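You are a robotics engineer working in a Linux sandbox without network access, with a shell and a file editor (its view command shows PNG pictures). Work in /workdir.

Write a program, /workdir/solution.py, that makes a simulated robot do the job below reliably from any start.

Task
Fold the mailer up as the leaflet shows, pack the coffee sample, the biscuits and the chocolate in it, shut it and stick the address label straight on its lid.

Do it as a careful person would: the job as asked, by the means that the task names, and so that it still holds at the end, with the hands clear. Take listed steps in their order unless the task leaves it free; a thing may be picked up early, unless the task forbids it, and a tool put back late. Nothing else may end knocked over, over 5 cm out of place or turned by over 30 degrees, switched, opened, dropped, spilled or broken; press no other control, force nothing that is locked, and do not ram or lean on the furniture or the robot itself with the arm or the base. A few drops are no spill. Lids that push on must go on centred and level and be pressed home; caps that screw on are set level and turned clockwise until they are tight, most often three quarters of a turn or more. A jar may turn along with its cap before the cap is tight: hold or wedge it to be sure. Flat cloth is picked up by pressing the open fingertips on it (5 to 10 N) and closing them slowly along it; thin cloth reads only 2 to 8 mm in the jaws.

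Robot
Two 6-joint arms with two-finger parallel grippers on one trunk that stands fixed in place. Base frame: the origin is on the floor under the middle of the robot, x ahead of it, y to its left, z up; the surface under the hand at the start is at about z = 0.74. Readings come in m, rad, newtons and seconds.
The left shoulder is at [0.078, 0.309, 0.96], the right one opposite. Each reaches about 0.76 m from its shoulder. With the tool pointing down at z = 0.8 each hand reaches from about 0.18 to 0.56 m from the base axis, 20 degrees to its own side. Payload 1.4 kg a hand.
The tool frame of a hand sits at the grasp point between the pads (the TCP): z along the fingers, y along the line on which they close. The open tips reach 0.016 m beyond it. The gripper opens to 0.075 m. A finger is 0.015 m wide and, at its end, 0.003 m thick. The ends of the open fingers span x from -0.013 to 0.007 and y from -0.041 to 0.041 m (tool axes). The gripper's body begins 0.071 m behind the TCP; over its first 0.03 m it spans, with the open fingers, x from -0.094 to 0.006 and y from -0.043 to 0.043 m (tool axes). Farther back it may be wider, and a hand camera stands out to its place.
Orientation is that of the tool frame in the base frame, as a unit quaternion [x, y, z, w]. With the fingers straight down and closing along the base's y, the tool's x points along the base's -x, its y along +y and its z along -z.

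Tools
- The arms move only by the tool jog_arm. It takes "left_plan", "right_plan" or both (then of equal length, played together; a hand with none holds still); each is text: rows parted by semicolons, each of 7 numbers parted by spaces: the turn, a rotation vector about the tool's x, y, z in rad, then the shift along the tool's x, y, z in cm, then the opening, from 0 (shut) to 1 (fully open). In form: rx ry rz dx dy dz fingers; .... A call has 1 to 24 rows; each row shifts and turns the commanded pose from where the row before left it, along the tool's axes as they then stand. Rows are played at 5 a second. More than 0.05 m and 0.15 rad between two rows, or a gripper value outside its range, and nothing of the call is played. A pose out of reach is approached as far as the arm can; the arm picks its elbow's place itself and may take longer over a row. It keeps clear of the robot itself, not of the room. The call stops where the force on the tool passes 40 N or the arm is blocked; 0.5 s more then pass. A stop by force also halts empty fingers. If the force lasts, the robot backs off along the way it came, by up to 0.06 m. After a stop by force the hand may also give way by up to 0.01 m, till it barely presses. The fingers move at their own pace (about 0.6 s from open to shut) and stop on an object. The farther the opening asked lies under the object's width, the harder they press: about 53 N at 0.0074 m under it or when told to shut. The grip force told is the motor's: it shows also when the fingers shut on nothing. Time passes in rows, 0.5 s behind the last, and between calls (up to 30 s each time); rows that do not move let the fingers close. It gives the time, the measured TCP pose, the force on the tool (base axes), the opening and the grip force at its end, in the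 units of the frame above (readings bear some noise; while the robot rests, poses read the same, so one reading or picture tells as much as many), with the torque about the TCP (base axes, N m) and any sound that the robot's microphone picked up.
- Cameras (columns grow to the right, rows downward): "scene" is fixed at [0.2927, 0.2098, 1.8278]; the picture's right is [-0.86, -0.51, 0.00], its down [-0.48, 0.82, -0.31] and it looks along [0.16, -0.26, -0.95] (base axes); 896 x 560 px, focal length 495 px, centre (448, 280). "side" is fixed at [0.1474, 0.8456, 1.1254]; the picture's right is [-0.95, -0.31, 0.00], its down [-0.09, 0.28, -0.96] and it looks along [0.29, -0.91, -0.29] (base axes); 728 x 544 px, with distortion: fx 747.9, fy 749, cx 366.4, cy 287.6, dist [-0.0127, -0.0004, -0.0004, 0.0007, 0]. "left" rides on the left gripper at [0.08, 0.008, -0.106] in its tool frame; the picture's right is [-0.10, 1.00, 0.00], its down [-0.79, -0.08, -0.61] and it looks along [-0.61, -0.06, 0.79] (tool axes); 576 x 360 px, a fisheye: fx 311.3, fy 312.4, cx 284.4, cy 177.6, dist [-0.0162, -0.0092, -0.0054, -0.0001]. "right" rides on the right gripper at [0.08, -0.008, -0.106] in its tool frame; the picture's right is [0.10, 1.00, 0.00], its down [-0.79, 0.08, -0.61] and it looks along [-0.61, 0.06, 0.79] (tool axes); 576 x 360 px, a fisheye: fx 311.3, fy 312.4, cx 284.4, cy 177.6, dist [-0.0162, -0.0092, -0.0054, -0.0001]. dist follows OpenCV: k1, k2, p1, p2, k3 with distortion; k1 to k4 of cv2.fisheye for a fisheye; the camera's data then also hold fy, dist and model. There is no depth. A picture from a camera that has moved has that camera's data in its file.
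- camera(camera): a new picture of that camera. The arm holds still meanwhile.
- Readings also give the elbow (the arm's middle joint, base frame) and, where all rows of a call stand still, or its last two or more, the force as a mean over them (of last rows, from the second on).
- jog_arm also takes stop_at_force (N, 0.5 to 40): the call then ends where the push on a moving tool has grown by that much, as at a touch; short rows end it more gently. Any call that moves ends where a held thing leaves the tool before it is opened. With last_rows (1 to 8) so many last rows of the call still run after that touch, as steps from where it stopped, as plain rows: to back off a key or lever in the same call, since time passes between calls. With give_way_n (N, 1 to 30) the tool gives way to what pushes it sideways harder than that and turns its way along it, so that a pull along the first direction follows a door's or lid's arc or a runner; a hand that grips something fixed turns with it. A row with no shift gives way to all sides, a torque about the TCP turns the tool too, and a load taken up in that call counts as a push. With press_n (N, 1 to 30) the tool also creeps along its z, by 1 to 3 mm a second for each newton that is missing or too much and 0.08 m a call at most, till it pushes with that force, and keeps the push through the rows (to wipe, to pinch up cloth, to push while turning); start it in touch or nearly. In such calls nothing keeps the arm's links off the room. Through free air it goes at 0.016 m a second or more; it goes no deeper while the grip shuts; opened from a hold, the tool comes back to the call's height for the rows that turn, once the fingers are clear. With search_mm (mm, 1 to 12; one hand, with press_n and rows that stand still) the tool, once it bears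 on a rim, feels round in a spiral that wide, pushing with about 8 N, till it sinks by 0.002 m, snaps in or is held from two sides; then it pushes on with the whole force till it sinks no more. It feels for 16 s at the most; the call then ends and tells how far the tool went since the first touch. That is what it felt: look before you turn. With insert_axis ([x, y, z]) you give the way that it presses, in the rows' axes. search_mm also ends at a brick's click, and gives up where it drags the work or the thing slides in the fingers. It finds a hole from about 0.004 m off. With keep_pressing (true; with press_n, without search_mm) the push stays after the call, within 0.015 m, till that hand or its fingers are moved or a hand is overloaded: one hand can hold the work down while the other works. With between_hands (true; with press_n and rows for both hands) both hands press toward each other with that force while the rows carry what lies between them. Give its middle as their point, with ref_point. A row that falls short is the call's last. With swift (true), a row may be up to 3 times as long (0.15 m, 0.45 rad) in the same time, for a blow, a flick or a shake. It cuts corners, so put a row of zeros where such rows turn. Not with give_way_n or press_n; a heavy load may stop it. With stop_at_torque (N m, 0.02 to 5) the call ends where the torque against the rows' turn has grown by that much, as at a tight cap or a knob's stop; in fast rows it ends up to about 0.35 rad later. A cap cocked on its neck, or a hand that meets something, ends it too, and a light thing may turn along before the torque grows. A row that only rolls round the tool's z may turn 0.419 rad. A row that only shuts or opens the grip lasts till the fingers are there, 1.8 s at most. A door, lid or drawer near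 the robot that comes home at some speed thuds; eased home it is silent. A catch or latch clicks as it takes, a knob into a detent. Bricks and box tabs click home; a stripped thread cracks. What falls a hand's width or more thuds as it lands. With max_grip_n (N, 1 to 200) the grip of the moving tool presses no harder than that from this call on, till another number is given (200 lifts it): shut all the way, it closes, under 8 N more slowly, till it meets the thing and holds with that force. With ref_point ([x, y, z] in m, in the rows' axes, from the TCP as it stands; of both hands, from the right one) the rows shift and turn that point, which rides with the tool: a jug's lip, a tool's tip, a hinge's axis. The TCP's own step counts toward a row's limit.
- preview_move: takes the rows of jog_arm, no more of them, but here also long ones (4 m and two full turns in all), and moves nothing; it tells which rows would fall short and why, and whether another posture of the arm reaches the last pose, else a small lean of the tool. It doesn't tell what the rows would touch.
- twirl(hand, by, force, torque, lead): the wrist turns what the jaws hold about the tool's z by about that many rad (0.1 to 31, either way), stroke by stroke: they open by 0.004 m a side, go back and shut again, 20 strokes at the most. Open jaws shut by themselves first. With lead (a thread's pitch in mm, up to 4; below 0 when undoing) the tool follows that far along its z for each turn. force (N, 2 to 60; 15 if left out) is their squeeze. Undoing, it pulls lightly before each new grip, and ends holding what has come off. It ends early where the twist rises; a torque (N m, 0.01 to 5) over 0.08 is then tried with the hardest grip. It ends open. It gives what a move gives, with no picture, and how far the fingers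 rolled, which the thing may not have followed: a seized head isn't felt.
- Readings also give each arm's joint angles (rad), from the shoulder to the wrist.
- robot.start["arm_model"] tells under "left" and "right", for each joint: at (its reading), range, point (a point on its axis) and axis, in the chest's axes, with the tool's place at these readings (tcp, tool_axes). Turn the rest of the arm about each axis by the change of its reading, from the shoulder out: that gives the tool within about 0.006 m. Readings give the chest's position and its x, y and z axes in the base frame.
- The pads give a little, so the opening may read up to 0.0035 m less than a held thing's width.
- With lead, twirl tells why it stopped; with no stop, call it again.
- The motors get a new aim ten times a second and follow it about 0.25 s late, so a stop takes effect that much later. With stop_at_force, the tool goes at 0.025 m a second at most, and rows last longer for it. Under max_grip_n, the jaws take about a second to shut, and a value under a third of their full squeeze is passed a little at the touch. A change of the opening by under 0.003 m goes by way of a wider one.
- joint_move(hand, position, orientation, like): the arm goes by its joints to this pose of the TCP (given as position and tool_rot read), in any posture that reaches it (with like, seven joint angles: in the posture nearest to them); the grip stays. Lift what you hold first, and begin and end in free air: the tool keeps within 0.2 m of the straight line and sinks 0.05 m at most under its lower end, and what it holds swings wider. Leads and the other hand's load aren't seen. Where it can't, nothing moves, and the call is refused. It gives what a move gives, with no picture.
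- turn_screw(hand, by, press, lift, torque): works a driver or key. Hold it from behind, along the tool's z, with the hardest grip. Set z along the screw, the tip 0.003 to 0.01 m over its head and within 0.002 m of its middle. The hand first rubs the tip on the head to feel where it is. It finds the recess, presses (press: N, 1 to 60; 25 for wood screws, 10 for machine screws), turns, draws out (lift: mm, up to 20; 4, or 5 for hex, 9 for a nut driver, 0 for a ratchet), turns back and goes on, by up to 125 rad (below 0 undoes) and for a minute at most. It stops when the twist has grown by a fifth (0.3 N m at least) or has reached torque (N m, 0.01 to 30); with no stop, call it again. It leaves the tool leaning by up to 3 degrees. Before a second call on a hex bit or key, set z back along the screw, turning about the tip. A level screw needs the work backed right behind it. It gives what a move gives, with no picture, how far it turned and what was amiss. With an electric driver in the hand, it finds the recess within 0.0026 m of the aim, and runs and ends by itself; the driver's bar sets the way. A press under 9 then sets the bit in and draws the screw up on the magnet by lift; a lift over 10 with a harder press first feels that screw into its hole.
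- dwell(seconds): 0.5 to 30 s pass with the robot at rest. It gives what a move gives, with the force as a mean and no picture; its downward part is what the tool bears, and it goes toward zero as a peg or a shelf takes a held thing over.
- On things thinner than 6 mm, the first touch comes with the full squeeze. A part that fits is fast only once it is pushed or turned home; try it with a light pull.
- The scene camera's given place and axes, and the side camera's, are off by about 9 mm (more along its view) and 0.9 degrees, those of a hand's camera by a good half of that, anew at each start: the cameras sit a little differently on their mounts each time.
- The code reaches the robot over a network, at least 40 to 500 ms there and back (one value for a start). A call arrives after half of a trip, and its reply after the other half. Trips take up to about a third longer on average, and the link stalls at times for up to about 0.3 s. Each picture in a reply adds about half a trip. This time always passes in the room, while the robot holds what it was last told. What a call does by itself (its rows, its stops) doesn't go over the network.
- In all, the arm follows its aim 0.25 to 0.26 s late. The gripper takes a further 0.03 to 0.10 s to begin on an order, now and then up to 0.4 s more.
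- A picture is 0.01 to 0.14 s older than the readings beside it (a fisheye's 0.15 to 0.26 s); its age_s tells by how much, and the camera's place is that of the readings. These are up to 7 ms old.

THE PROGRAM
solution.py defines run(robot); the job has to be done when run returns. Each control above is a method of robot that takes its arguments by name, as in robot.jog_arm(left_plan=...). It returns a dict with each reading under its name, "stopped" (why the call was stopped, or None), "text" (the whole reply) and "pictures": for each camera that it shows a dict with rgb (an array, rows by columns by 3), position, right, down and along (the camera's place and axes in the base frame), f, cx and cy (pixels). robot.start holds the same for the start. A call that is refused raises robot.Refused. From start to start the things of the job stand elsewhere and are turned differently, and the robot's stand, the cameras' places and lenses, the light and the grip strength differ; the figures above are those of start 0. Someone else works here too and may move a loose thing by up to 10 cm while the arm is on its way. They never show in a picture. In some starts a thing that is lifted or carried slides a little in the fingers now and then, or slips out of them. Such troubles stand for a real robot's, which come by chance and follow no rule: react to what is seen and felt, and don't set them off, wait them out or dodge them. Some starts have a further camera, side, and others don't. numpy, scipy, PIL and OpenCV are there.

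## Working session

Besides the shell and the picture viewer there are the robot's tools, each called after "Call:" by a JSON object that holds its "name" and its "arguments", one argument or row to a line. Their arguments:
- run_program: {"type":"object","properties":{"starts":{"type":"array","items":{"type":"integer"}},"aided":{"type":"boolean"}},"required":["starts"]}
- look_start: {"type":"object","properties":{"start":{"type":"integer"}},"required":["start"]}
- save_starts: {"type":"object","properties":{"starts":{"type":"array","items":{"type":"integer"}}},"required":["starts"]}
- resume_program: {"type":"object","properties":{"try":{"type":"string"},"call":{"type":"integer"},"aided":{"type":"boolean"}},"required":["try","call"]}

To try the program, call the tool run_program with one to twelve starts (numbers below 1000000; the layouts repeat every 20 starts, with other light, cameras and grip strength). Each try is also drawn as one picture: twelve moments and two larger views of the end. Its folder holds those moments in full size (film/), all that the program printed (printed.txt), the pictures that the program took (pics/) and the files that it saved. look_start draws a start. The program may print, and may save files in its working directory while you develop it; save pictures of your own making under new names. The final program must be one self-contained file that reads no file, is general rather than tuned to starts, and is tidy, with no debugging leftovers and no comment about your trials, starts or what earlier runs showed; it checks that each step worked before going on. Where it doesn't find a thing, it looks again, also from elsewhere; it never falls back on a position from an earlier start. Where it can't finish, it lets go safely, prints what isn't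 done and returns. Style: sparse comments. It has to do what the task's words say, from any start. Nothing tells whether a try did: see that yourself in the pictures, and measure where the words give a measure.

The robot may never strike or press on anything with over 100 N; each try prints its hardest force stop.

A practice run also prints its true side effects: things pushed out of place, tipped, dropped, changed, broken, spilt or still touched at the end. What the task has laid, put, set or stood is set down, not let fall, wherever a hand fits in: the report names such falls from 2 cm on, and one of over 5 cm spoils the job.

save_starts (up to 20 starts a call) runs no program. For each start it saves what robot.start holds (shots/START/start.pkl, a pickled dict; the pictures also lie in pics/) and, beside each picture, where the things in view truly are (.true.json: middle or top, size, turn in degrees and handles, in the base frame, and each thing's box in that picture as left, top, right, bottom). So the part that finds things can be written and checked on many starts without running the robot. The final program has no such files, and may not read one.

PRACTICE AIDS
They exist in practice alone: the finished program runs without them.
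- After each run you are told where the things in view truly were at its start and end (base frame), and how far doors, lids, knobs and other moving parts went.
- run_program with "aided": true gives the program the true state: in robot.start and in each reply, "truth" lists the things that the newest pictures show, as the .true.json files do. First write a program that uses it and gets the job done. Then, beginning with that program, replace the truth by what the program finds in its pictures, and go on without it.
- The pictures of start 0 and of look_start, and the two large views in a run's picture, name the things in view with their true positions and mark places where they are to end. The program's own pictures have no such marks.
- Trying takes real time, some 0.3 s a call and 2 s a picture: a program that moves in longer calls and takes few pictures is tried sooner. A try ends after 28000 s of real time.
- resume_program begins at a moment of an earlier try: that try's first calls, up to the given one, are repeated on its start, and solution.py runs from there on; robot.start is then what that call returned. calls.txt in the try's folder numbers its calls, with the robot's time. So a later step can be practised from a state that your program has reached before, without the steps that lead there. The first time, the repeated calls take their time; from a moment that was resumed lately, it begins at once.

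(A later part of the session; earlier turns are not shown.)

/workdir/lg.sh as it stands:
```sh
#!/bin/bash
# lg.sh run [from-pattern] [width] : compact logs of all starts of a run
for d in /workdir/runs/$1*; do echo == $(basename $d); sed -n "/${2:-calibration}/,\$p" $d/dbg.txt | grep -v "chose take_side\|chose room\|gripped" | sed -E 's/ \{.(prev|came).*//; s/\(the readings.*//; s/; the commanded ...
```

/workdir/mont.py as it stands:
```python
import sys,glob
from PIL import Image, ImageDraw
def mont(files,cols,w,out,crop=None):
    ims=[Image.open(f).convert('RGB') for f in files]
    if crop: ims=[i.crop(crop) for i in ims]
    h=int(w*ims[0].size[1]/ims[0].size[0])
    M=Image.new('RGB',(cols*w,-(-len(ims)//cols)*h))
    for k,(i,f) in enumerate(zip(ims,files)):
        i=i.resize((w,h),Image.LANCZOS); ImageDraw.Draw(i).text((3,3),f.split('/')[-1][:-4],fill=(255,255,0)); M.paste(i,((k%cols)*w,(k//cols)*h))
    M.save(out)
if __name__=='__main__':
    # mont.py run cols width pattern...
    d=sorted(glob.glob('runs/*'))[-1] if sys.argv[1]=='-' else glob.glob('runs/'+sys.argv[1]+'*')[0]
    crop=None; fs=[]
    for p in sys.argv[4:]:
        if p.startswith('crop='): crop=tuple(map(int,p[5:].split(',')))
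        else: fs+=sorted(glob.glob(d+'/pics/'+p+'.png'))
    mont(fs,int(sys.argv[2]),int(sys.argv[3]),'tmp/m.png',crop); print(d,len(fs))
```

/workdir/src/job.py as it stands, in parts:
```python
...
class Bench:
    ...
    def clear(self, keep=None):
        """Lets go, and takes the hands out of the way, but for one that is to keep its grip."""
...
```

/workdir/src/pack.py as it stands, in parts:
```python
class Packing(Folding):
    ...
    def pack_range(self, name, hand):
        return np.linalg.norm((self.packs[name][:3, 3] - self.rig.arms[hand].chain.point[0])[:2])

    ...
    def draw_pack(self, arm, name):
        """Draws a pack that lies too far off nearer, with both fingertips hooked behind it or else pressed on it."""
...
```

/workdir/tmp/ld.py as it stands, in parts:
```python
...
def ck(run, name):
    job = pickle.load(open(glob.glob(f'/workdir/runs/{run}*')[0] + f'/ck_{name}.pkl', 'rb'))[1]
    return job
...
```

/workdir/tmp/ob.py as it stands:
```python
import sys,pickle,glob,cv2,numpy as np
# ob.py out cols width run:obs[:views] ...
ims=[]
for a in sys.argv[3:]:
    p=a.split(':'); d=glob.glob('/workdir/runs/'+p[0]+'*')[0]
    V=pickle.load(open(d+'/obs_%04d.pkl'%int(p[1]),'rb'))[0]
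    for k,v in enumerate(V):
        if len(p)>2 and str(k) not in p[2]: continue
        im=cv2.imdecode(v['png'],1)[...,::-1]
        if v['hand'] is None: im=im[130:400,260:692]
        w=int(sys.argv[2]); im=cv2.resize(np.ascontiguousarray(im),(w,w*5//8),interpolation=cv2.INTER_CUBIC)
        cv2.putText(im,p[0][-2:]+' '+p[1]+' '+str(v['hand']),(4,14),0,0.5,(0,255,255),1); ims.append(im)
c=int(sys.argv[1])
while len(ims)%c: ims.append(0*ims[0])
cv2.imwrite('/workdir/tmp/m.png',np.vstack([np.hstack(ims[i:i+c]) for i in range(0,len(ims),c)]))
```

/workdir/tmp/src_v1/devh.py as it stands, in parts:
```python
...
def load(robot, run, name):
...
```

```bash
cd /workdir && for s in 24 38 29 26; do sed -n '/probe home/,$p' runs/082_start$s/dbg.txt | grep -v "MISHAP\|held label\|label miss\|probe bent\|probe in" | sed -E 's/ \{.(prev|came).*//; s/ [LR]bear=(9[0-9]|100)\/(8[0-9]|90)//g; s/ [LR]top=[0-9]*\/[0-9]*//g; s/ [LR]inner=[0-9]*\/[0-9]*//g; s/  */ /g' | cut -c1-150 | awk '{k=$0; sub(/^\[[0-9]*\]/,"",k); if (k!=p) print; p=k}' | head -9; echo; done
```

```text
[1212] probe home [1.5 0.1] lid=99 tuck=80 back=83 front=88
[1216] PREVIEW left hand would fall short: row 3 (row 3: the arm would meet the other arm; short by 0.017 m and 0.035 rad; no clear posture reaches th
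[1226] see (0.333 -0.041 -2) err [0.5 1.6] -0.3 609/683 lid=106 tuck=96 back=83 Rfear=83/90 
[1226] chose square_up 0 left lack 0.0
[1235] PREVIEW left hand would fall short: row 24 (row 24: the arm would meet the robot's body; short by 0.008 m and 0.017 rad; no clear posture reach
[1260] see (0.332 -0.040 -3) err [0.9 1.3] -0.3 697/742 back=89 front=89 lid=110 Rfear=83/90 
[1260] CHECKPOINT close t=1716 real=4342 pics=219
[1264] see (0.332 -0.040 -3) err [0.8 1.3] -0.2 702/747 Rfear=83/90 
[1268] see (0.332 -0.040 -3) err [0.8 1.2] -0.2 692/737 Rfear=83/90 

[1359] probe home [ 1.8 -0.4] lid=99 tuck=80 back=83 front=90
[1373] see (0.333 -0.035 -1) err [ 1.2 -1.8] 0.3 565/701 lid=108 tuck=80 back=84 
[1373] chose square_up 0 left lack 0.0
[1402] see (0.332 -0.035 -2) err [ 0.6 -1.6] -0.5 585/695 back=90 front=90 lid=94 
[1402] CHECKPOINT close t=1508 real=3697 pics=236
[1403] chose <lambda> 4 right 45 0 90 lack 1.5
[1428] label r tip [-25.9 0.1 0.8] miss [0.6 0.1 0.8] w 22.3 f [-5. 1. 2.]
[1450] see (0.333 -0.029 -2) err [1. 4.3] -0.5 228/315 
[1459] see (0.332 -0.028 -2) err [0.6 4.6] -0.6 159/166 

[1231] probe home [ 0.1 -3.1] lid=99 tuck=80 back=83 front=88
[1243] see (0.333 -0.040 -1) err [-0.1 -0.1] 0.7 477/538 lid=104 tuck=98 back=85 
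[1243] chose square_up 0 left lack 0.2
[1275] see (0.329 -0.038 -3) err [-0.2 -0.1] 0.3 626/652 back=90 front=88 lid=89 
[1275] CHECKPOINT close t=1857 real=4429 pics=230
[1276] chose <lambda> 0 right 52 0 90 lack 0.0
[1298] label r tip [-27.5 0.5 -1.1] miss [-1. 0.5 -1.1] w 21.9 f [ 2. 1. -1.]
[1320] see (0.330 -0.038 -3) err [0.6 0.6] -0.5 253/353 
[1332] see (0.330 -0.037 -3) err [0.1 1.2] 0.0 216/239 

[1157] probe home [ 2.4 -0.4] lid=98 tuck=80 back=84 front=84
[1169] see (0.339 -0.037 -1) err [2.7 0.2] -0.1 583/643 lid=51 tuck=96 back=86 
[1169] chose shut_lid 0 left lack 4.9
[1169] plan approach shut_lid left lack 4.9 lid choice 0
[1179] see (0.339 -0.038 -1) err [ 2. -0.7] -0.2 136/175 lid=51/98 tuck=96/80 
[1179] plan approach shut_lid left lack 4.9 lid choice 0
[1213] probe home [-2. 0.7] lid=99 tuck=80 back=84 front=84
[1225] see (0.339 -0.037 -1) err [2.5 0.2] -0.4 569/626 lid=51 tuck=96 back=86 
[1225] chose shut_lid 0 left lack 4.9
```

```bash
cd /workdir && ls runs/082_start22/obs_1* runs/080_start37/obs_1[1-3]* | sed 's/.*start//; s/.obs//; s/.pkl//' | tr '\n' ' '; python3 tmp/ob.py 3 600 082_start26:1169 082_start24:1260 2>&1 | tail -3
```

```text
37_1111 37_1122 37_1149 37_1162 22_1009 22_1023 22_1036 22_1055 22_1074 22_1093 22_1111 22_1125 22_1137 22_1149 22_1164 22_1178 22_1192 22_1211 22_1229 22_1246 22_1263 
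```

View /workdir/tmp/m.png

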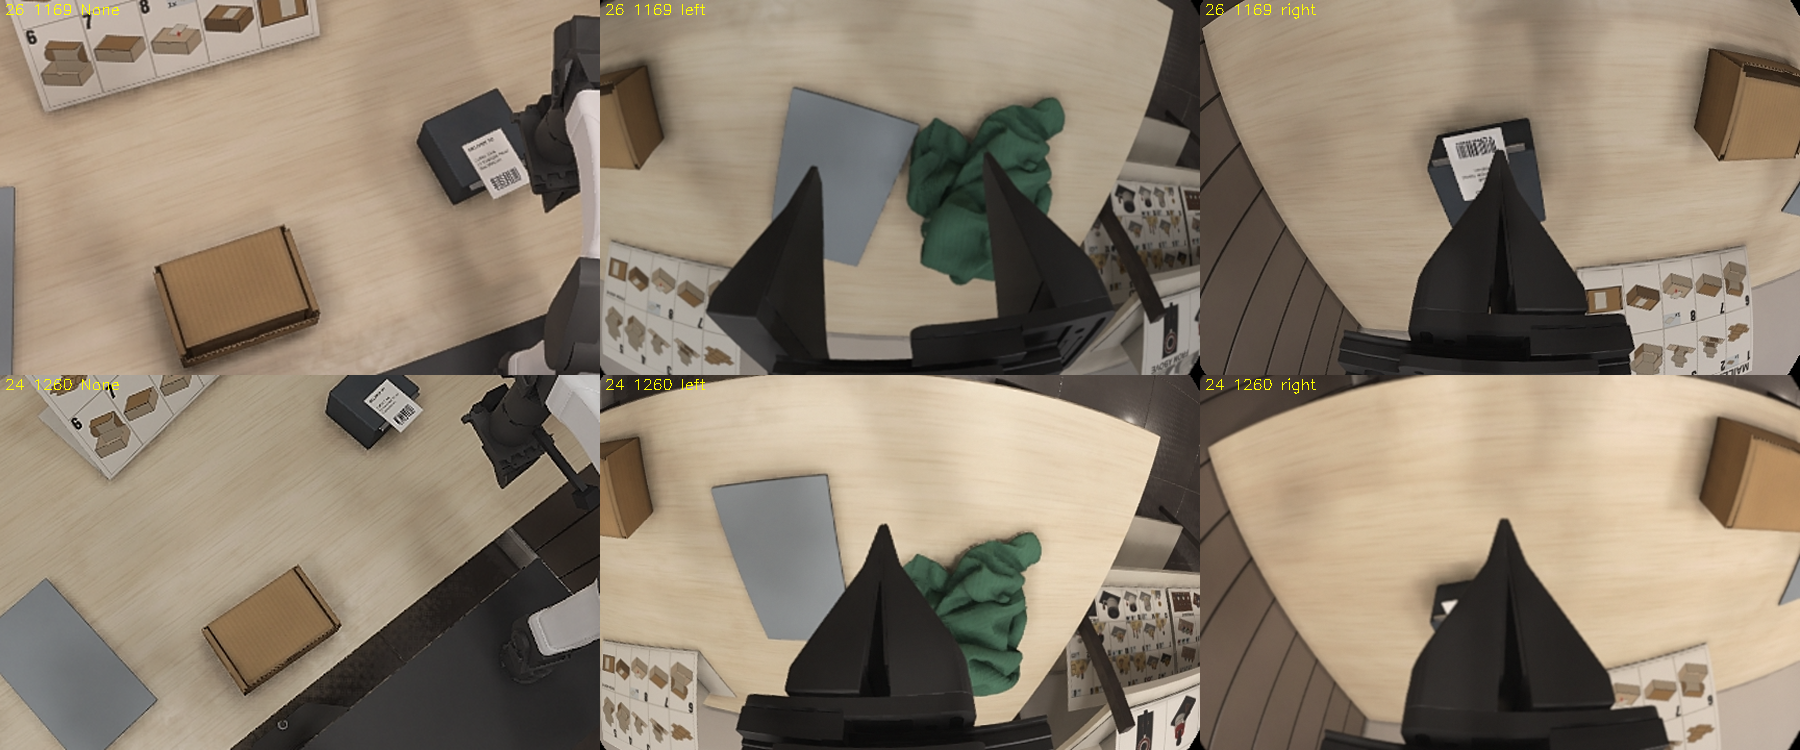

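```bash
cd /workdir && ./lg.sh 082_start22 "CHECKPOINT pack" 160 | sed -E 's/ [LR]bear=[0-9]*\/[0-9]*//g; s/ [LR]top=[0-9]*\/[0-9]*//g; s/ [LR]inner=[0-9]*\/[0-9]*//g' | head -22; ./lg.sh 082_start26 "CHECKPOINT fold_side_right" 140 | grep -v " see " | head -16;  ./lg.sh 082_start38 "chose pack" 140 | grep -v " see " | head -20; grep -n "def parked" -A6 src/*.py; python3 tmp/ob.py 3 600 082_start22:1036 082_start22:1055
```

```text
== 082_start22
[956] CHECKPOINT pack t=1221 real=3219 pics=164
[957] chose finish 0 (0.347 -0.039 -1) lack 0.8
[969] see (0.346 -0.039 -2) err [2. 0.] -0.8 367/414
[990] see (0.342 -0.038 -2) err [0.4 -0.6] 0.5 608/637 lid=0/1
[1002] wing l tip [66. 65.3 125.2] miss [-5. 0.8 -2.] w 5.2 f [-4. 0. -0.]
[1009] see (0.339 -0.039 -2) err [-0. -0.7] 0.7 476/520 Lwing=93/95 lid=-1/-0 tuck=-1/1
[1023] see (0.338 -0.039 -2) err [-0.8 -0.5] 0.5 290/336
[1036] see (0.337 -0.039 -3) err [-1.1 0.4] -0.9 219/248 lid=-3/-3
[1048] wing r tip [67.4 -77.8 122.5] miss [-7. -13.3 -4.3] w 5.1 f [-1. -3. 3.]
[1055] see (0.336 -0.037 -1) err [-0.8 -1.3] 0.5 363/418 Rwing=53/54 lid=-6/-6 tuck=2/4
[1067] wing r tip [71.4 -79.5 122.] miss [-6.1 -15.1 -4.4] w 0.0 f [-6. -3. 3.]
[1074] see (0.335 -0.034 -1) err [-0.1 -1.1] -0.3 369/430 Rwing=54/56 lid=-8/-6 tuck=4/6 tilt 1
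[1086] wing r tip [76.4 -82.8 119.3] miss [-3. -18.4 -6.6] w 0.0 f [-1. -5. 2.]
[1093] see (0.330 -0.033 -1) err [1.7 -1.2] 0.4 313/398 Rwing=56/56 lid=-9/-5 tuck=5/5 tilt 3
[1104] wing r tip [75. -80.6 120.6] miss [-4.9 -16.2 -5.2] w 0.0 f [-4. -3. 2.]
[1111] see (0.329 -0.032 -0) err [2.5 -0.9] 0.1 291/408 Rwing=58/58 lid=-11/-4 tuck=6/7 tilt 5
[1111] STAGE FAILED the right wing is not folded in (it did not take)
[1125] see (0.326 -0.035 -1) err [-0.5 -0.3] -0.1 783/885 back=85 lid=-3 front=90 Louter=89 Linner=100 Router=89/90 tuck=-1 
[1125] chose finish 1 (0.326 -0.035 -1) lack 2.4
[1137] see (0.326 -0.035 -1) err [-0.3 -0.3] -0.0 458/526 Lwing=64/95 Rfear=111/90
[1149] see (0.324 -0.035 -0) err [-1.3 -0.3] 0.4 566/643 lid=-2/1 Lwing=64/95
== 082_start26
[665] CHECKPOINT fold_side_right t=825 real=2182 pics=113
[666] chose pack 0 (0.345 -0.035 0) lack 0.0
[702] chose stow 0 coffee sample left False lack 0.0
[703] chose stow 0 coffee sample left False lack 0.0
[761] laid l tip [-3.5 3.3 10.1] miss [-3.5 3.3 3.3] w 53.1 f [-0. 3. 13.]
[776] chose stow 2 biscuits left True lack 0.4
[777] chose stow 2 biscuits left True lack 0.4
[853] laid l tip [-0.8 1.1 23.7] miss [-0.8 1.1 1.7] w 49.8 f [-4. 4. 8.]
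[867] chose stow 1 chocolate left True lack 0.2
[868] chose stow 2 chocolate left True lack 0.4
[960] laid l tip [-1. 1.7 40.3] miss [-1. 1.7 2.3] w 44.8 f [-4. 5. 9.]
[973] CHECKPOINT pack t=1133 real=2866 pics=164
[974] chose finish 0 (0.344 -0.036 0) lack 2.4
[1006] wing l tip [65.9 66.9 124.6] miss [-4.5 2.5 -2.7] w 5.3 f [-1. 1. 1.]
[1055] wing r tip [70.5 -66.1 124.8] miss [-1.6 -1.7 -2.3] w 5.4 f [2. -1. 1.]
== 082_start38
[743] chose pack 0 (0.345 -0.035 0) lack 0.0
[784] chose stow 2 chocolate left False lack 0.4
[785] chose stow 0 chocolate left False lack 0.0
[843] laid l tip [-3.1 1.6 5.6] miss [-3.1 1.6 -1.2] w 44.0 f [-4. 4. 4.]
[858] chose stow 2 biscuits left True lack 0.4
[859] chose stow 2 biscuits left True lack 0.4
[946] laid l tip [-2.7 2.9 21.3] miss [-2.7 2.9 0.3] w 50.0 f [-3. 3. 5.]
[960] chose stow 1 coffee sample left True lack 0.2
[961] chose stow 2 coffee sample left True lack 0.4
[1000] MISHAP the coffee sample is not packed the coffee sample is not to be seen
[1006] chose stow 2 coffee sample left True lack 0.4
[1018] MISHAP the coffee sample is not packed the coffee sample is not to be seen
[1024] chose stow 2 coffee sample left True lack 0.4
[1146] laid l tip [-2.2 2.5 36.8] miss [-2.2 2.5 -0.2] w 53.3 f [1. -2. 4.]
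[1159] CHECKPOINT pack t=1223 real=3008 pics=194
[1160] chose finish 0 (0.343 -0.035 -0) lack 0.0
[1198] STOPPED stopped in row 19 (left hand): the held thing left the tool
[1201] wing l tip [69.5 68. 120.8] miss [-3.6 3.5 -6.3] w 5.2 f [-5. 0. -0.]
[1219] wing l tip [74.2 64.8 128.7] miss [0.7 0.4 1.7] w 4.3 f [-1. -0. 0.]
src/calib.py:75:def parked(arm):
src/calib.py-76-    return pose((0.27, arm.side * 0.4, 0.99), tool(arm.side * 10))
src/calib.py-77-
src/calib.py-78-
src/calib.py-79-def calibration_poses(arm, frame):
src/calib.py-80-    """Varied poses from which the hand's camera sees the blank."""
src/calib.py-81-    centre, base = apply(frame, (0.02, 0, 0)), arm.chain.point[0]
```

View /workdir/tmp/m.png

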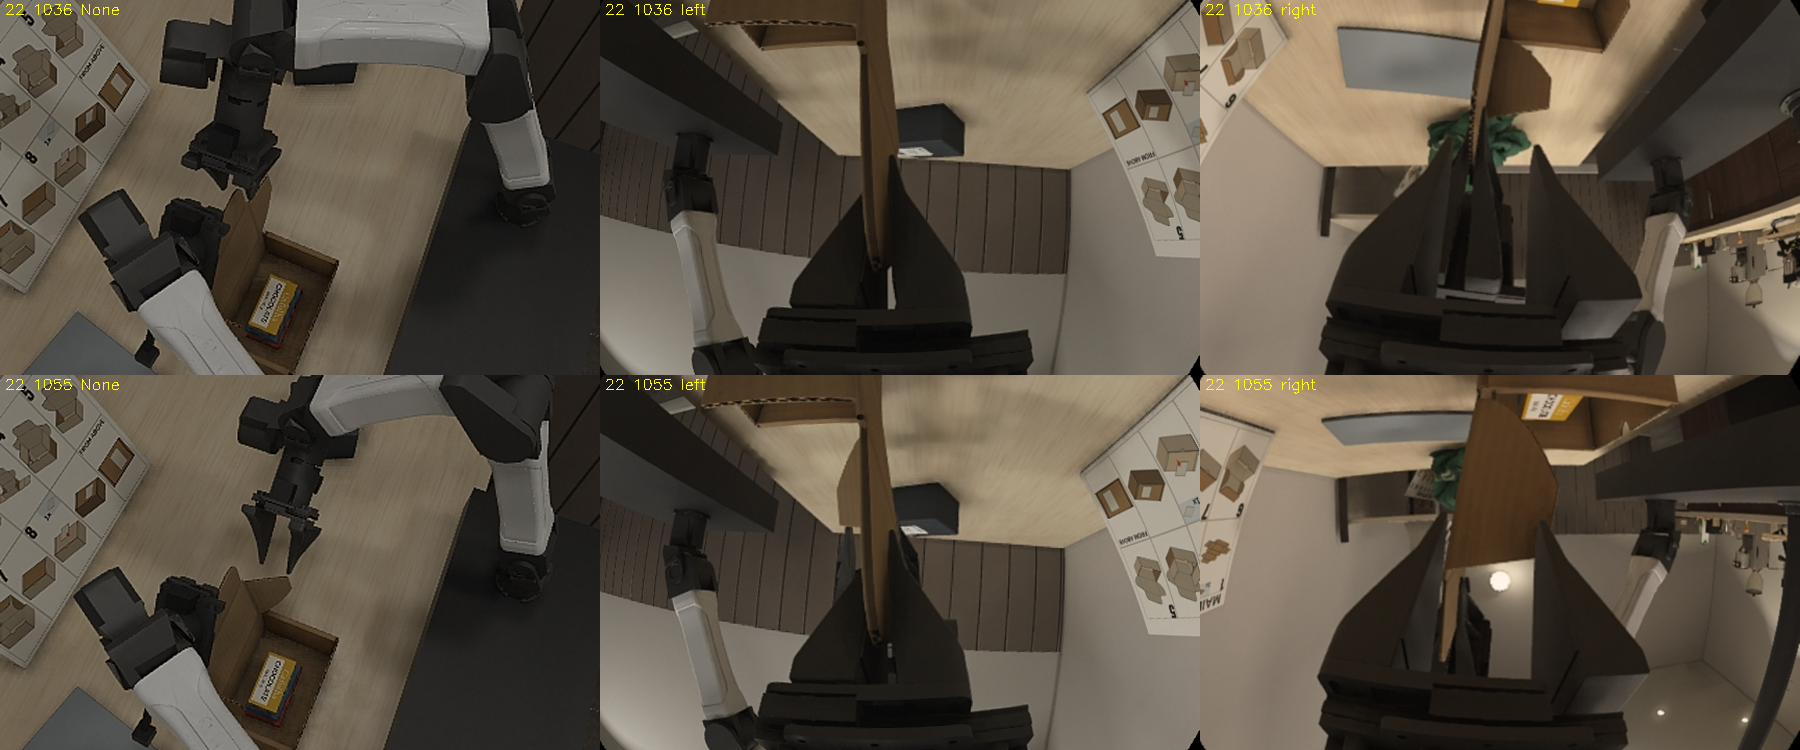

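```bash
cd /workdir && ls runs/082_start26/pics | grep -E "^(8|9|10)[0-9][0-9]_" | grep png | tr '\n' ' ' | cut -c1-1500; echo; awk '$1>=776 && $1<=960 && $4=="camera"{printf "%s ", $1}' runs/082_start26/calls.txt; echo; awk '$4=="camera"{n++; if ($1>=772 && $1<=960) printf "%s:%d ", $1, n}' runs/082_start26/calls.txt
```

```text
1001_scene.png 1002_left.png 1003_right.png 1004_scene.png 1007_scene.png 1008_scene.png 1009_left.png 1010_right.png 1011_scene.png 1021_scene.png 1022_right.png 1032_scene.png 1033_left.png 1034_right.png 1048_scene.png 1049_left.png 1050_right.png 1062_scene.png 1063_left.png 1078_scene.png 1079_left.png 1080_right.png 1097_scene.png 1098_left.png 1099_right.png 800_scene.png 801_left.png 802_right.png 803_scene.png 806_scene.png 807_scene.png 808_left.png 809_right.png 810_scene.png 811_scene.png 812_scene.png 818_left.png 845_left.png 876_scene.png 877_left.png 893_scene.png 894_left.png 895_right.png 896_scene.png 899_scene.png 900_scene.png 901_left.png 902_right.png 903_scene.png 904_scene.png 915_left.png 939_left.png 950_left.png 983_scene.png 984_left.png 

776 777 783 810 840 841 857 858 859 860 863 864 865 866 867 868 879 903 914 946 947 
772:132 773:133 774:134 775:135 776:136 777:137 783:138 810:139 840:140 841:141 857:142 858:143 859:144 860:145 863:146 864:147 865:148 866:149 867:150 868:151 879:152 903:153 914:154 946:155 947:156 
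```

```bash
cd /workdir && python3 mont.py 082_start26 4 470 '812_scene.png' '818_left.png' '845_left.png' '876_scene.png' '904_scene.png' '915_left.png' '939_left.png' '950_left.png'
```

```text
Traceback (most recent call last):
  File "/workdir/mont.py", line 18, in <module>
    mont(fs,int(sys.argv[2]),int(sys.argv[3]),'tmp/m.png',crop); print(d,len(fs))
    ~~~~^^^^^^^^^^^^^^^^^^^^^^^^^^^^^^^^^^^^^^^^^^^^^^^^^^^^^^^
  File "/workdir/mont.py", line 6, in mont
    h=int(w*ims[0].size[1]/ims[0].size[0])
            ~~~^^^
IndexError: list index out of range
```

View /workdir/tmp/m.png

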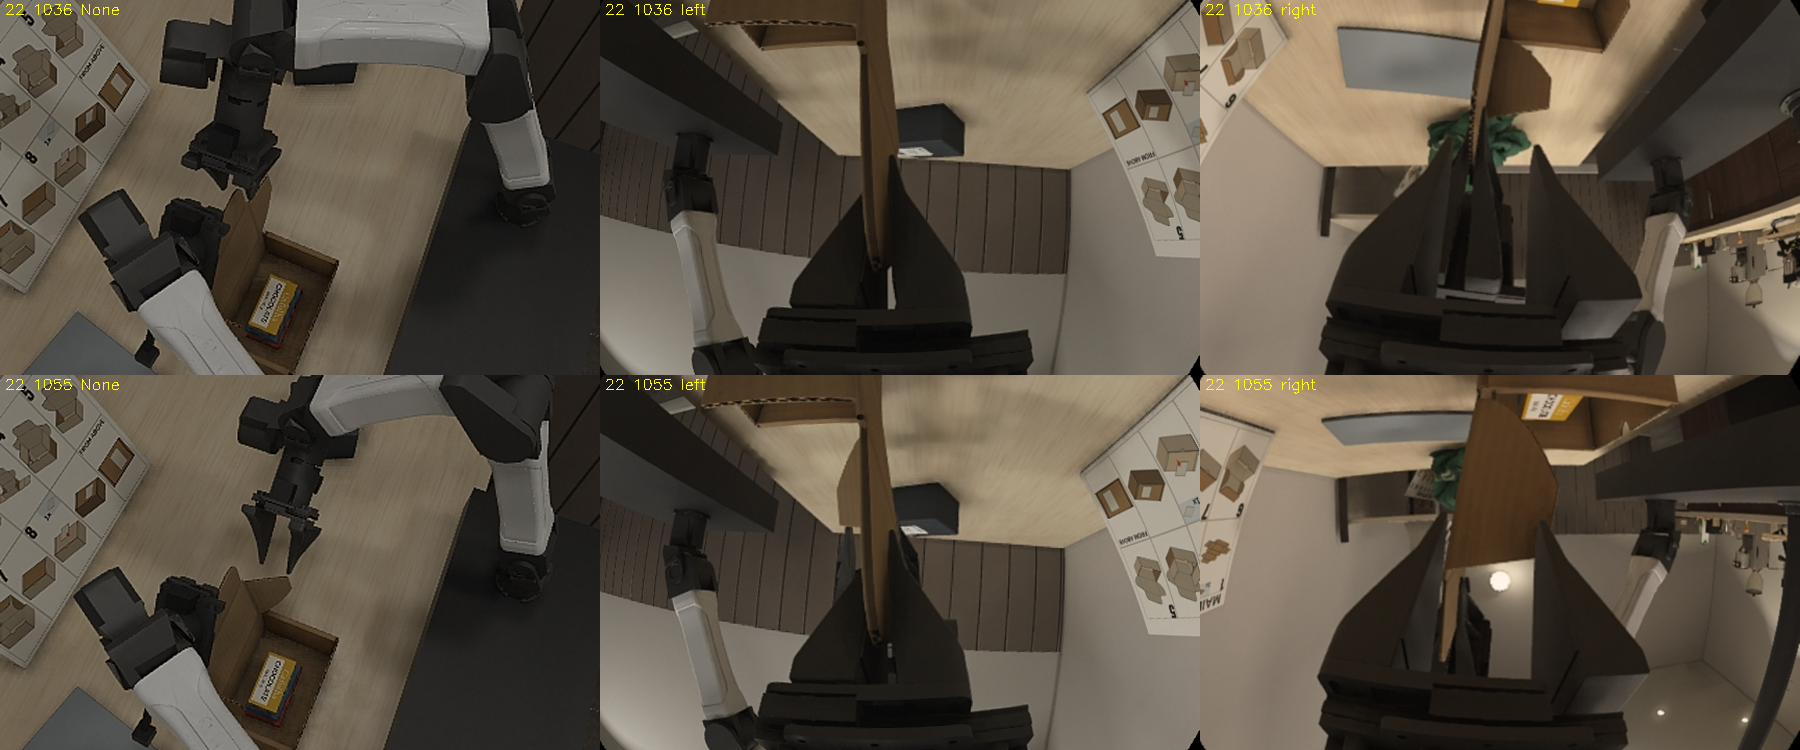

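```bash
cd /workdir && sed -n 8,20p mont.py; python3 mont.py 082_start26 4 440 'pics/812_scene.png' 'pics/818_left.png' 'pics/845_left.png' 'pics/876_scene.png' 'pics/904_scene.png' 'pics/915_left.png' 'pics/939_left.png' 'pics/950_left.png'
```

```text
    for k,(i,f) in enumerate(zip(ims,files)):
        i=i.resize((w,h),Image.LANCZOS); ImageDraw.Draw(i).text((3,3),f.split('/')[-1][:-4],fill=(255,255,0)); M.paste(i,((k%cols)*w,(k//cols)*h))
    M.save(out)
if __name__=='__main__':
    # mont.py run cols width pattern...
    d=sorted(glob.glob('runs/*'))[-1] if sys.argv[1]=='-' else glob.glob('runs/'+sys.argv[1]+'*')[0]
    crop=None; fs=[]
    for p in sys.argv[4:]:
        if p.startswith('crop='): crop=tuple(map(int,p[5:].split(',')))
        else: fs+=sorted(glob.glob(d+'/pics/'+p+'.png'))
    mont(fs,int(sys.argv[2]),int(sys.argv[3]),'tmp/m.png',crop); print(d,len(fs))Traceback (most recent call last):
  File "/workdir/mont.py", line 18, in <module>
    mont(fs,int(sys.argv[2]),int(sys.argv[3]),'tmp/m.png',crop); print(d,len(fs))
    ~~~~^^^^^^^^^^^^^^^^^^^^^^^^^^^^^^^^^^^^^^^^^^^^^^^^^^^^^^^
  File "/workdir/mont.py", line 6, in mont
    h=int(w*ims[0].size[1]/ims[0].size[0])
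            ~~~^^^
IndexError: list index out of range
```

```bash
cd /workdir && python3 mont.py 082_start26 4 440 812_scene 818_left 845_left 876_scene 904_scene 915_left 939_left 950_left
```

```text
runs/082_start26 8
```

View /workdir/tmp/m.png

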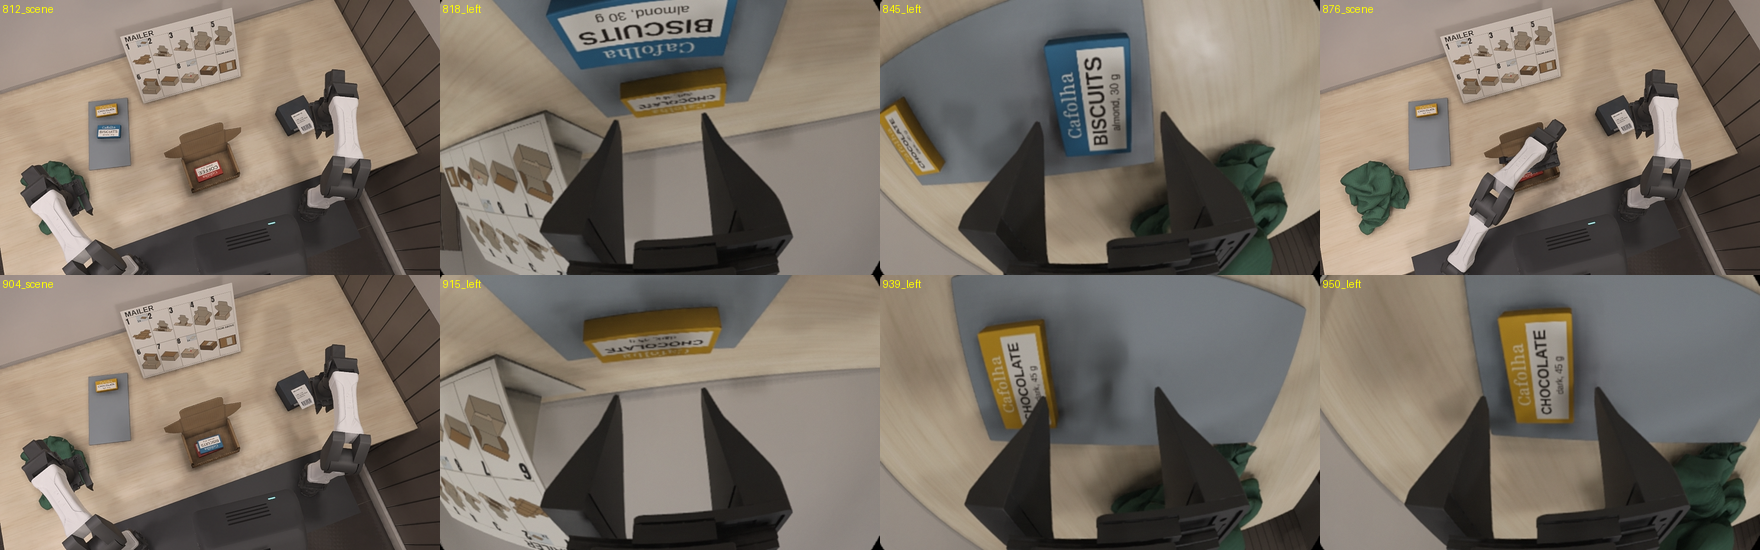

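```bash
cd /workdir/tmp && cat > t2.py <<'EOF'
from ld import *
def f():
  for run,ckn in (('082_start26','fold_side_right'),('082_start27','fold_side_right'),('082_start38','fold_side_right'),('082_start29','fold_side_right'),('082_start31','fold_front_left')):
    job=ck(run,ckn); arm=job.rig.left
    name=max(job.packs,key=lambda n:job.pack_range(n,'left')); job.packs={name:job.packs[name]}
    print(run,name,'range %.3f'%job.pack_range(name,'left'))
    job.clear(); job.draw_pack(arm,name)
f()
for n in sorted(glob.glob('/workdir/runs/082_start38/obs_*'))[-22:]:
    T=pickle.load(open(n,'rb'))[6]
    print(n[-8:-4], *[(k[:6],T[k]['centre'][:2],T[k]['yaw']) for k in T if 'board' in k or 'coffee' in k])
EOF
V=1 python3 t2.py | grep -v "^.... $" | cut -c1-150 | head -40; awk '$1>=960 && $1<=1146 && $4=="camera"{printf "%s ", $1}' ../runs/082_start38/calls.txt
```

```text
082_start26 chocolate range 0.654
  plan approach approach_pack left lack 0.0  choice 5
082_start27 chocolate range 0.623
  plan approach approach_pack left lack 0.0  choice 2
082_start38 coffee sample range 0.681
  plan approach approach_pack left lack 0.0  choice 5
082_start29 coffee sample range 0.551
  plan approach approach_pack left lack 0.0  choice 1
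082_start31 chocolate range 0.649
  plan approach approach_pack left lack 0.9 board choice 3
1128 ('coffee', [0.343, -0.037], -90.0)
1152 ('coffee', [0.341, -0.036], -89.0)
1159 ('coffee', [0.341, -0.036], -89.0)
1167 ('coffee', [0.341, -0.036], -89.0)
1187 ('coffee', [0.343, -0.036], -89.0)
1208 ('coffee', [0.338, -0.037], -89.0)
1226 ('coffee', [0.337, -0.037], -89.0)
1240 ('coffee', [0.337, -0.036], -89.0)
1259 ('coffee', [0.338, -0.036], -89.0)
1277 ('coffee', [0.337, -0.032], -89.0)
1299 ('coffee', [0.337, -0.033], -89.0)
1319 ('coffee', [0.335, -0.033], -90.0)
1329 ('coffee', [0.335, -0.033], -90.0)
1373 ('coffee', [0.335, -0.033], -90.0)
1402 ('coffee', [0.334, -0.033], -92.0)
1450 ('coffee', [0.334, -0.033], -92.0)
1459 ('coffee', [0.334, -0.033], -92.0)
1469 ('coffee', [0.334, -0.033], -92.0)
1479 ('coffee', [0.334, -0.033], -92.0)
1487 ('coffee', [0.334, -0.033], -92.0)
1508 ('coffee', [0.33, -0.031], -93.0)
1549 ('coffee', [0.322, -0.042], -89.0)
960 961 971 999 1000 1003 1004 1005 1006 1017 1018 1021 1022 1023 1024 1035 1044 1054 1065 1094 1127 1128 
```

```bash
cd /workdir && L=$(ls runs/082_start38/pics | grep png | sed 's/.png//' | sort -n | awk -F_ '$1>=990 && $1<=1175' | tr '\n' ' '); echo $L
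```

```text
990_right 991_scene 994_scene 995_scene 996_left 997_right 998_scene 999_scene 1009_left 1037_left 1038_scene 1041_scene 1042_left 1043_right 1044_scene 1055_left 1056_scene 1059_scene 1060_left 1061_right 1062_scene 1073_left 1082_left 1092_left 1103_left 1132_left 1166_scene 1167_left
```

```bash
cd /workdir && python3 mont.py 082_start38 4 440 999_scene 1009_left 1037_left 1038_scene 1044_scene 1055_left 1062_scene 1073_left 1103_left 1132_left 1166_scene
```

```text
runs/082_start38 11
```

View /workdir/tmp/m.png

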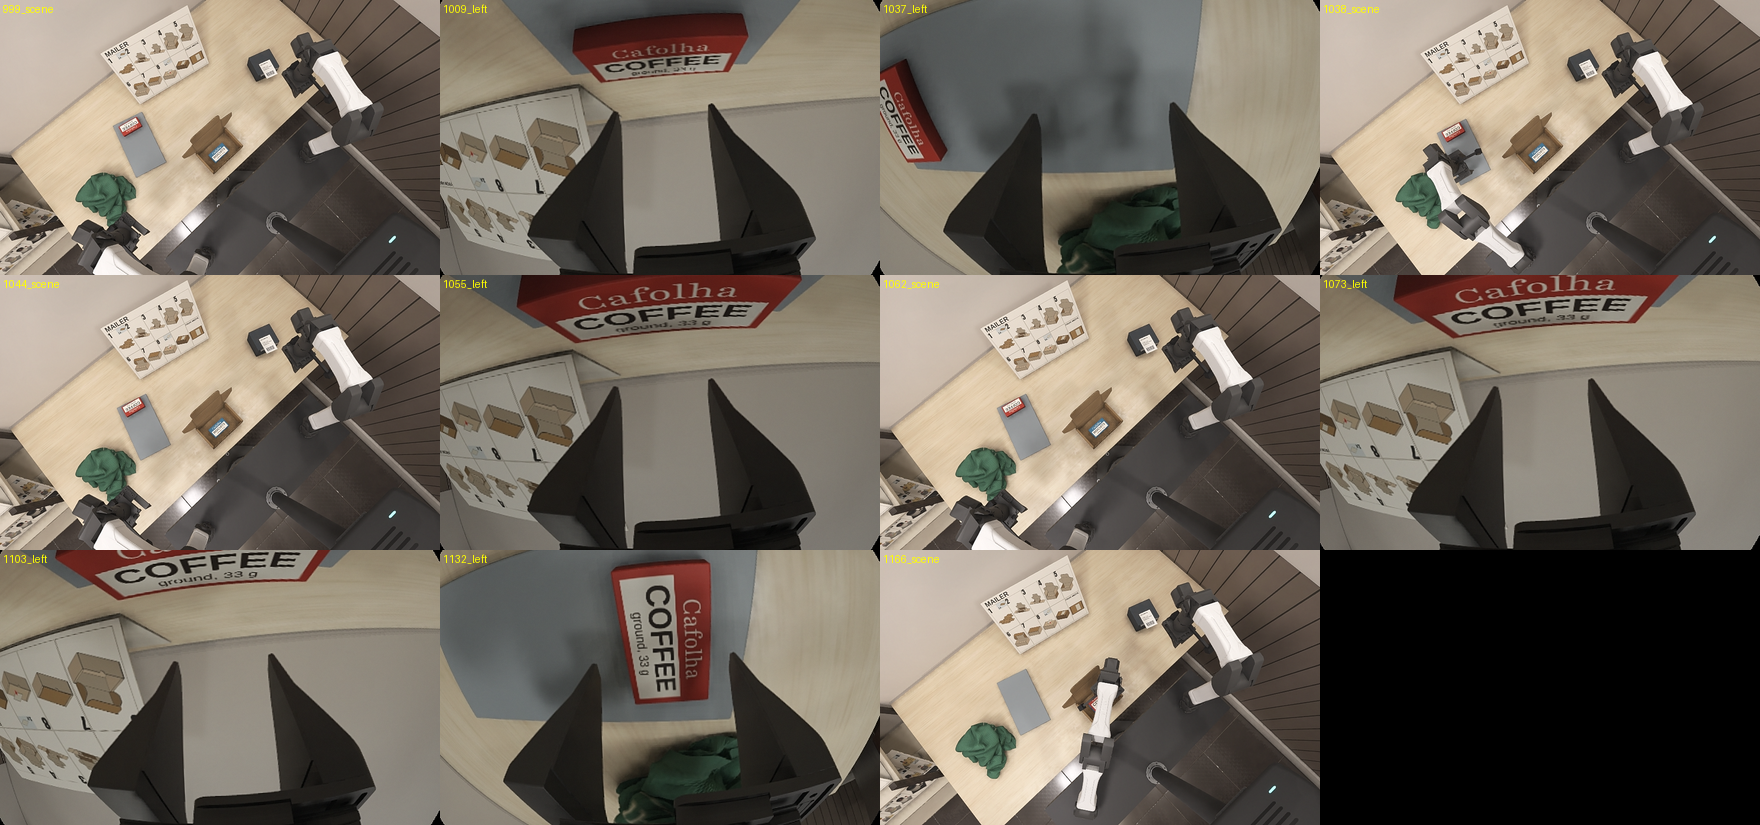

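```bash
cd /workdir && sed -n 1,12p runs/082_start24/dbg.txt | cut -c1-130; sed -n 96,104p runs/082_start24/calls.txt | tr '\n' ';'; echo; grep -E "^\[6[3-9][0-9]\]" runs/082_start24/dbg.txt | cut -c1-140;  sed -n 652,666p runs/082_start24/calls.txt | tr '\n' ';'; echo; grep -h " seat " runs/082_start*/dbg.txt | sed -E 's/ +/ /g; s/tip \[[^]]*\]//' | cut -c1-70 | paste - - | head -24
```

```text
[43] calibration [6, 6] 0.73
[44] CHECKPOINT cal t=74 real=172 pics=14 {'prev': 34, 'jog_': 71, 'came': 46} cpu 19
[48]  chose fold_back_ear 0 left left lack 0.0
[69]  see (0.412 -0.134 5) err [0.7 0.2] 0.0 442/451 
[80]  see (0.412 -0.134 5) err [1.  0.5] 0.0 443/465 Lbear=31/31 
[99]  see (0.412 -0.135 5) err [ 0.9 -0.1] 0.2 512/569 
[103] STOPPED stopped in row 15 (left hand): the force on the tool passed its limit at 40 N (the readings are from after the stop)
[103] MISHAP the left back ear flap does not stand a move ended early: stopped in row 15 (left hand): the force on the tool passed
[113]  see (0.411 -0.136 5) err [1.1 0.1] -0.1 963/983 Lbear=94 
[113] CHECKPOINT fold_back_ear_left_left t=165 real=423 pics=30 {'prev': 73, 'jog_': 198, 'came': 103} cpu 36
[114]  chose fold_back 0 (0.345 -0.080 0) lack 0.0
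[114]  chose take_side 0 left left (0.345 -0.080 0) lack 0.0
96 141.9 s jog_arm;97 142.2 s camera;98 142.8 s camera;99 143.3 s camera;100 144.9 s preview_move;101 147.9 s jog_arm;102 148.4 s preview_move;103 152.2 s jog_arm;104 152.8 s preview_move;
[651]  see (0.390 -0.035 -0) err [-0.7 -0.6] -0.1 427/549 back=85/83 Router=47 Rtop=40/41 Rinner=2/2 Lbear=98/90 
[665] STOPPED stopped in row 6 (right hand): the force on the tool passed its limit at 40 N (the readings are from after the stop); the comm
[665] MISHAP the right wall is not locked a move ended early: stopped in row 6 (right hand): the force on the tool passed its limit at 40 N 
[671]  see (0.391 -0.036 0) err [-0.2 -0.2] 0.2 486/539 Router=51 Rtop=47 Rinner=57 Lbear=98/90 
[676]  see (0.391 -0.036 -0) err [ 1.1 -0.3] -0.0 498/543 back=85/83 Router=51 Rtop=50 Rinner=55 Lbear=98/90 
[684] STOPPED stopped in row 21 (right hand): the held thing left the tool; the commanded pose is now the measured one
[689]    seat 0 r tip [ 13.1 -89.6  21.2] miss [-1.9  1.6  8.4] w 8.8 f [-8. -1. 26.]
[697]    force {'r': array([-8., -2., 30.])} move
[697]    seat 0 r tip [ 10.6 -90.5  17.9] miss [-4.4  0.7  5.1] w 8.5 f [-8. -2. 30.]
652 936.1 s preview_move;653 938.1 s jog_arm;654 939.1 s jog_arm;655 939.4 s preview_move;656 940.4 s jog_arm;657 941.4 s jog_arm;658 942.5 s jog_arm;659 942.9 s preview_move;660 949.1 s jog_arm;661 949.4 s preview_move;662 951.2 s jog_arm;663 952.2 s jog_arm;664 952.5 s preview_move;665 954.4 s jog_arm;666 955.6 s jog_arm;
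[538] seat 0 l  miss [5.5 0.7 5.3] w 16.6 f [-2. 2. 21.]	[548] seat 0 l  miss [-1.1 3.4 2.9] w 14.4 f [-1. 1. 25.]
[556] seat 2 l  miss [-4.2 9.3 2.6] w 9.2 f [-5. 3. 29.]	[648] seat 0 r  miss [-6.9 -1.2 3.5] w 9.2 f [-8. -2. 25.]
[522] seat 0 l  miss [ 4. -5.5 2.9] w 20.9 f [-2. 4. 15.]	[532] seat 2 l  miss [-0.9 0.4 0.4] w 9.4 f [-0. 1. 20.]
[624] seat 0 r  miss [-1.3 4.3 4.1] w 15.3 f [-3. -0. 24.]	[632] seat 0 r  miss [-6. 2.2 0.4] w 14.5 f [-6. -1. 32.]
[640] seat 2 r  miss [-7.9 -1.3 -3.5] w 9.4 f [-6. -2. 35.]	[547] seat 2 l  miss [4.1 1.7 2.6] w 9.1 f [-2. 1. 19.]
[634] seat 0 r  miss [1.1 2.5 2.4] w 14.2 f [-3. -0. 19.]	[642] seat 0 r  miss [-1.6 -0.7 0.1] w 11.1 f [-0. -0. 23.]
[650] seat 2 r  miss [-4.9 -4.3 -4.8] w 9.0 f [-2. 0. 26.]	[557] seat 0 l  miss [-1.7 -5.5 6.8] w 19.3 f [-2. -1. 16.]
[567] seat 2 l  miss [-6.8 0.6 3.3] w 9.1 f [-4. -1. 23.]	[689] seat 0 r  miss [-1.9 1.6 8.4] w 8.8 f [-8. -1. 26.]
[697] seat 0 r  miss [-4.4 0.7 5.1] w 8.5 f [-8. -2. 30.]	[705] seat 2 r  miss [-8.2 -1.7 -3. ] w 9.0 f [-1. -1. 27.]
[524] seat 0 l  miss [ 0.5 -2.6 5.5] w 14.5 f [-2. -0. 20.]	[532] seat 2 l  miss [-3. 0.5 2.6] w 9.0 f [-2. 3. 24.]
[626] seat 0 r  miss [3.7 1.8 6.2] w 12.0 f [-4. -2. 23.]	[634] seat 0 r  miss [-2.3 -1.5 5.6] w 8.6 f [-7. -3. 27.]
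[642] seat 0 r  miss [-3.3 -2.1 4.2] w 8.9 f [-11. -2. 34.]	[522] seat 0 l  miss [ 4.9 -3.9 4.5] w 16.7 f [-2. 1. 19.]
[532] seat 0 l  miss [-2.7 0.5 1.6] w 15.2 f [-2. 1. 25.]	[540] seat 2 l  miss [-10.8 5.2 -5.1] w 9.4 f [-4. 1. 29.]
[632] seat 0 r  miss [-0.2 4.8 3.9] w 18.0 f [-3. -2. 20.]	[642] seat 0 r  miss [-1.8 0.3 1.3] w 15.5 f [-2. -2. 26.]
[650] seat 0 r  miss [-5.7 -5.9 -1.7] w 8.4 f [-3. -1. 28.]	[620] seat 0 l  miss [ 6.3 -3.1 3.3] w 18.9 f [-3. 4. 18.]
[630] seat 2 l  miss [0.1 3.9 5.8] w 8.8 f [-6. 4. 25.]	[727] seat 2 r  miss [-1.8 2.8 2. ] w 9.6 f [ 0. 1. 18.]
[639] seat 0 l  miss [ 3.5 -0.9 3.1] w 16.2 f [ 3. -2. 18.]	[651] seat 0 l  miss [-5.3 2.8 -0.4] w 11.4 f [-1. 1. 24.]
[659] seat 0 l  miss [-10.6 3.6 -2.5] w 8.8 f [-7. 4. 29.]	[803] seat 0 l  miss [ 17.5 -17.5 24.1] w 69.1 f [-6. 4. 23.]
[811] seat 0 l  miss [ 10.1 -13.9 17.5] w 68.3 f [-4. 2. 26.]	[765] seat 2 r  miss [1.3 0.6 9.9] w 9.0 f [-9. -4. 26.]
[612] seat 0 l  miss [-3.3 -0.5 9.2] w 8.5 f [-8. 6. 24.]	[620] seat 2 l  miss [-7.3 -0.4 -4.9] w 9.2 f [-1. -0. 22.]
[714] seat 0 r  miss [-4.1 -3.8 6.3] w 9.0 f [-7. -4. 25.]	[722] seat 2 r  miss [-3.5 -4.8 4.7] w 9.4 f [-7. -2. 28.]
```

```bash
cd /workdir/tmp && cat > t2.py <<'EOF'
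from ld import *
for r in ('38','24','29','23'):
  print(r)
  for n in sorted(glob.glob(f'/workdir/runs/082_start{r}/obs_*'))[-6:]:
    T=pickle.load(open(n,'rb'))[6]
    print(' ',n[-8:-4], *[(k[:6],T[k]['centre'],T[k]['yaw'],T[k].get('tilt')) for k in ('mailer','address label') if k in T], *[(k[7:11],T[k]['now']) for k in ('mailer back wall','mailer lid') if k in T])
EOF
python3 t2.py; cd ..; python3 tmp/ob.py 4 470 082_start38:1487:0,1 082_start38:1508:0 082_start38:1549:0 082_start23:1259:0,1 082_start23:1278:0 082_start23:1319:0
```

```text
38
  1459 ('mailer', [0.334, -0.035, 0.741], -92.0, 0) ('addres', [0.347, -0.023, 0.843], -92.0, 44) ('back', 89.4) ('lid', 92.8)
  1469 ('mailer', [0.334, -0.035, 0.741], -92.0, 0) ('addres', [0.349, -0.035, 0.843], -91.0, 44) ('back', 89.3) ('lid', 92.8)
  1479 ('mailer', [0.334, -0.035, 0.741], -92.0, 0) ('addres', [0.349, -0.034, 0.843], -89.0, 43) ('back', 89.3) ('lid', 92.8)
  1487 ('mailer', [0.334, -0.035, 0.741], -92.0, 0) ('addres', [0.347, -0.037, 0.844], -89.0, 45) ('back', 89.3) ('lid', 92.8)
  1508 ('mailer', [0.33, -0.033, 0.741], -94.0, 0) ('addres', [0.342, -0.037, 0.813], -90.0, 2) ('back', 85.9) ('lid', 96.4)
  1549 ('mailer', [0.322, -0.044, 0.741], -90.0, 0) ('addres', [0.338, -0.047, 0.812], -86.0, 2) ('lid', 99.0)
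24
  1335 ('mailer', [0.338, -0.04, 0.741], -93.0, 0) ('addres', [0.349, -0.041, 0.889], -93.0, 44) ('back', 89.4) ('lid', 92.8)
  1345 ('mailer', [0.338, -0.04, 0.741], -93.0, 0) ('addres', [0.349, -0.038, 0.853], -92.0, 44) ('back', 89.4) ('lid', 92.8)
  1349 ('mailer', [0.338, -0.04, 0.741], -93.0, 0) ('addres', [0.35, -0.042, 0.851], -93.0, 45) ('back', 89.4) ('lid', 92.8)
  1356 ('mailer', [0.338, -0.04, 0.741], -93.0, 0) ('addres', [0.354, -0.038, 0.852], -93.0, 45) ('back', 89.4) ('lid', 92.8)
  1377 ('mailer', [0.337, -0.039, 0.741], -93.0, 0) ('addres', [0.342, -0.04, 0.812], -93.0, 2) ('back', 89.3) ('lid', 93.0)
  1413 ('mailer', [0.336, -0.038, 0.741], -92.0, 0) ('addres', [0.348, -0.04, 0.812], -93.0, 2)
29
  1275 ('mailer', [0.335, -0.026, 0.741], -92.0, 0) ('addres', [0.453, -0.426, 0.815], -126.0, 0)
  1320 ('mailer', [0.335, -0.026, 0.741], -92.0, 0) ('addres', [0.347, -0.027, 0.884], -92.0, 44) ('back', 89.3) ('lid', 92.9)
  1332 ('mailer', [0.335, -0.026, 0.741], -92.0, 0) ('addres', [0.347, -0.027, 0.845], -93.0, 44) ('back', 89.3) ('lid', 92.9)
  1338 ('mailer', [0.335, -0.026, 0.741], -92.0, 0) ('addres', [0.351, -0.028, 0.846], -93.0, 44) ('back', 89.3) ('lid', 92.9)
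  1358 ('mailer', [0.334, -0.026, 0.741], -92.0, 0) ('addres', [0.341, -0.03, 0.812], -93.0, 2) ('back', 89.0) ('lid', 93.3)
  1398 ('mailer', [0.334, -0.027, 0.741], -92.0, 0) ('addres', [0.34, -0.032, 0.812], -93.0, 2)
23
  1212 ('mailer', [0.328, -0.034, 0.741], -90.0, 0) ('addres', [0.47, -0.403, 0.815], -60.0, 0)
  1215 ('mailer', [0.328, -0.034, 0.741], -90.0, 0) ('addres', [0.47, -0.403, 0.815], -60.0, 0)
  1248 ('mailer', [0.328, -0.034, 0.741], -90.0, 0) ('addres', [0.341, -0.033, 0.869], -96.0, 52) ('back', 83.5) ('lid', 98.8)
  1259 ('mailer', [0.328, -0.034, 0.741], -90.0, 0) ('addres', [0.355, -0.036, 0.84], -96.0, 32) ('back', 83.5) ('lid', 98.7)
  1278 ('mailer', [0.332, -0.037, 0.741], -90.0, 0) ('addres', [0.355, -0.042, 0.813], -94.0, 2) ('back', 83.4) ('lid', 98.9)
  1319 ('mailer', [0.332, -0.036, 0.741], -90.0, 0) ('addres', [0.355, -0.041, 0.813], -94.0, 2)
```

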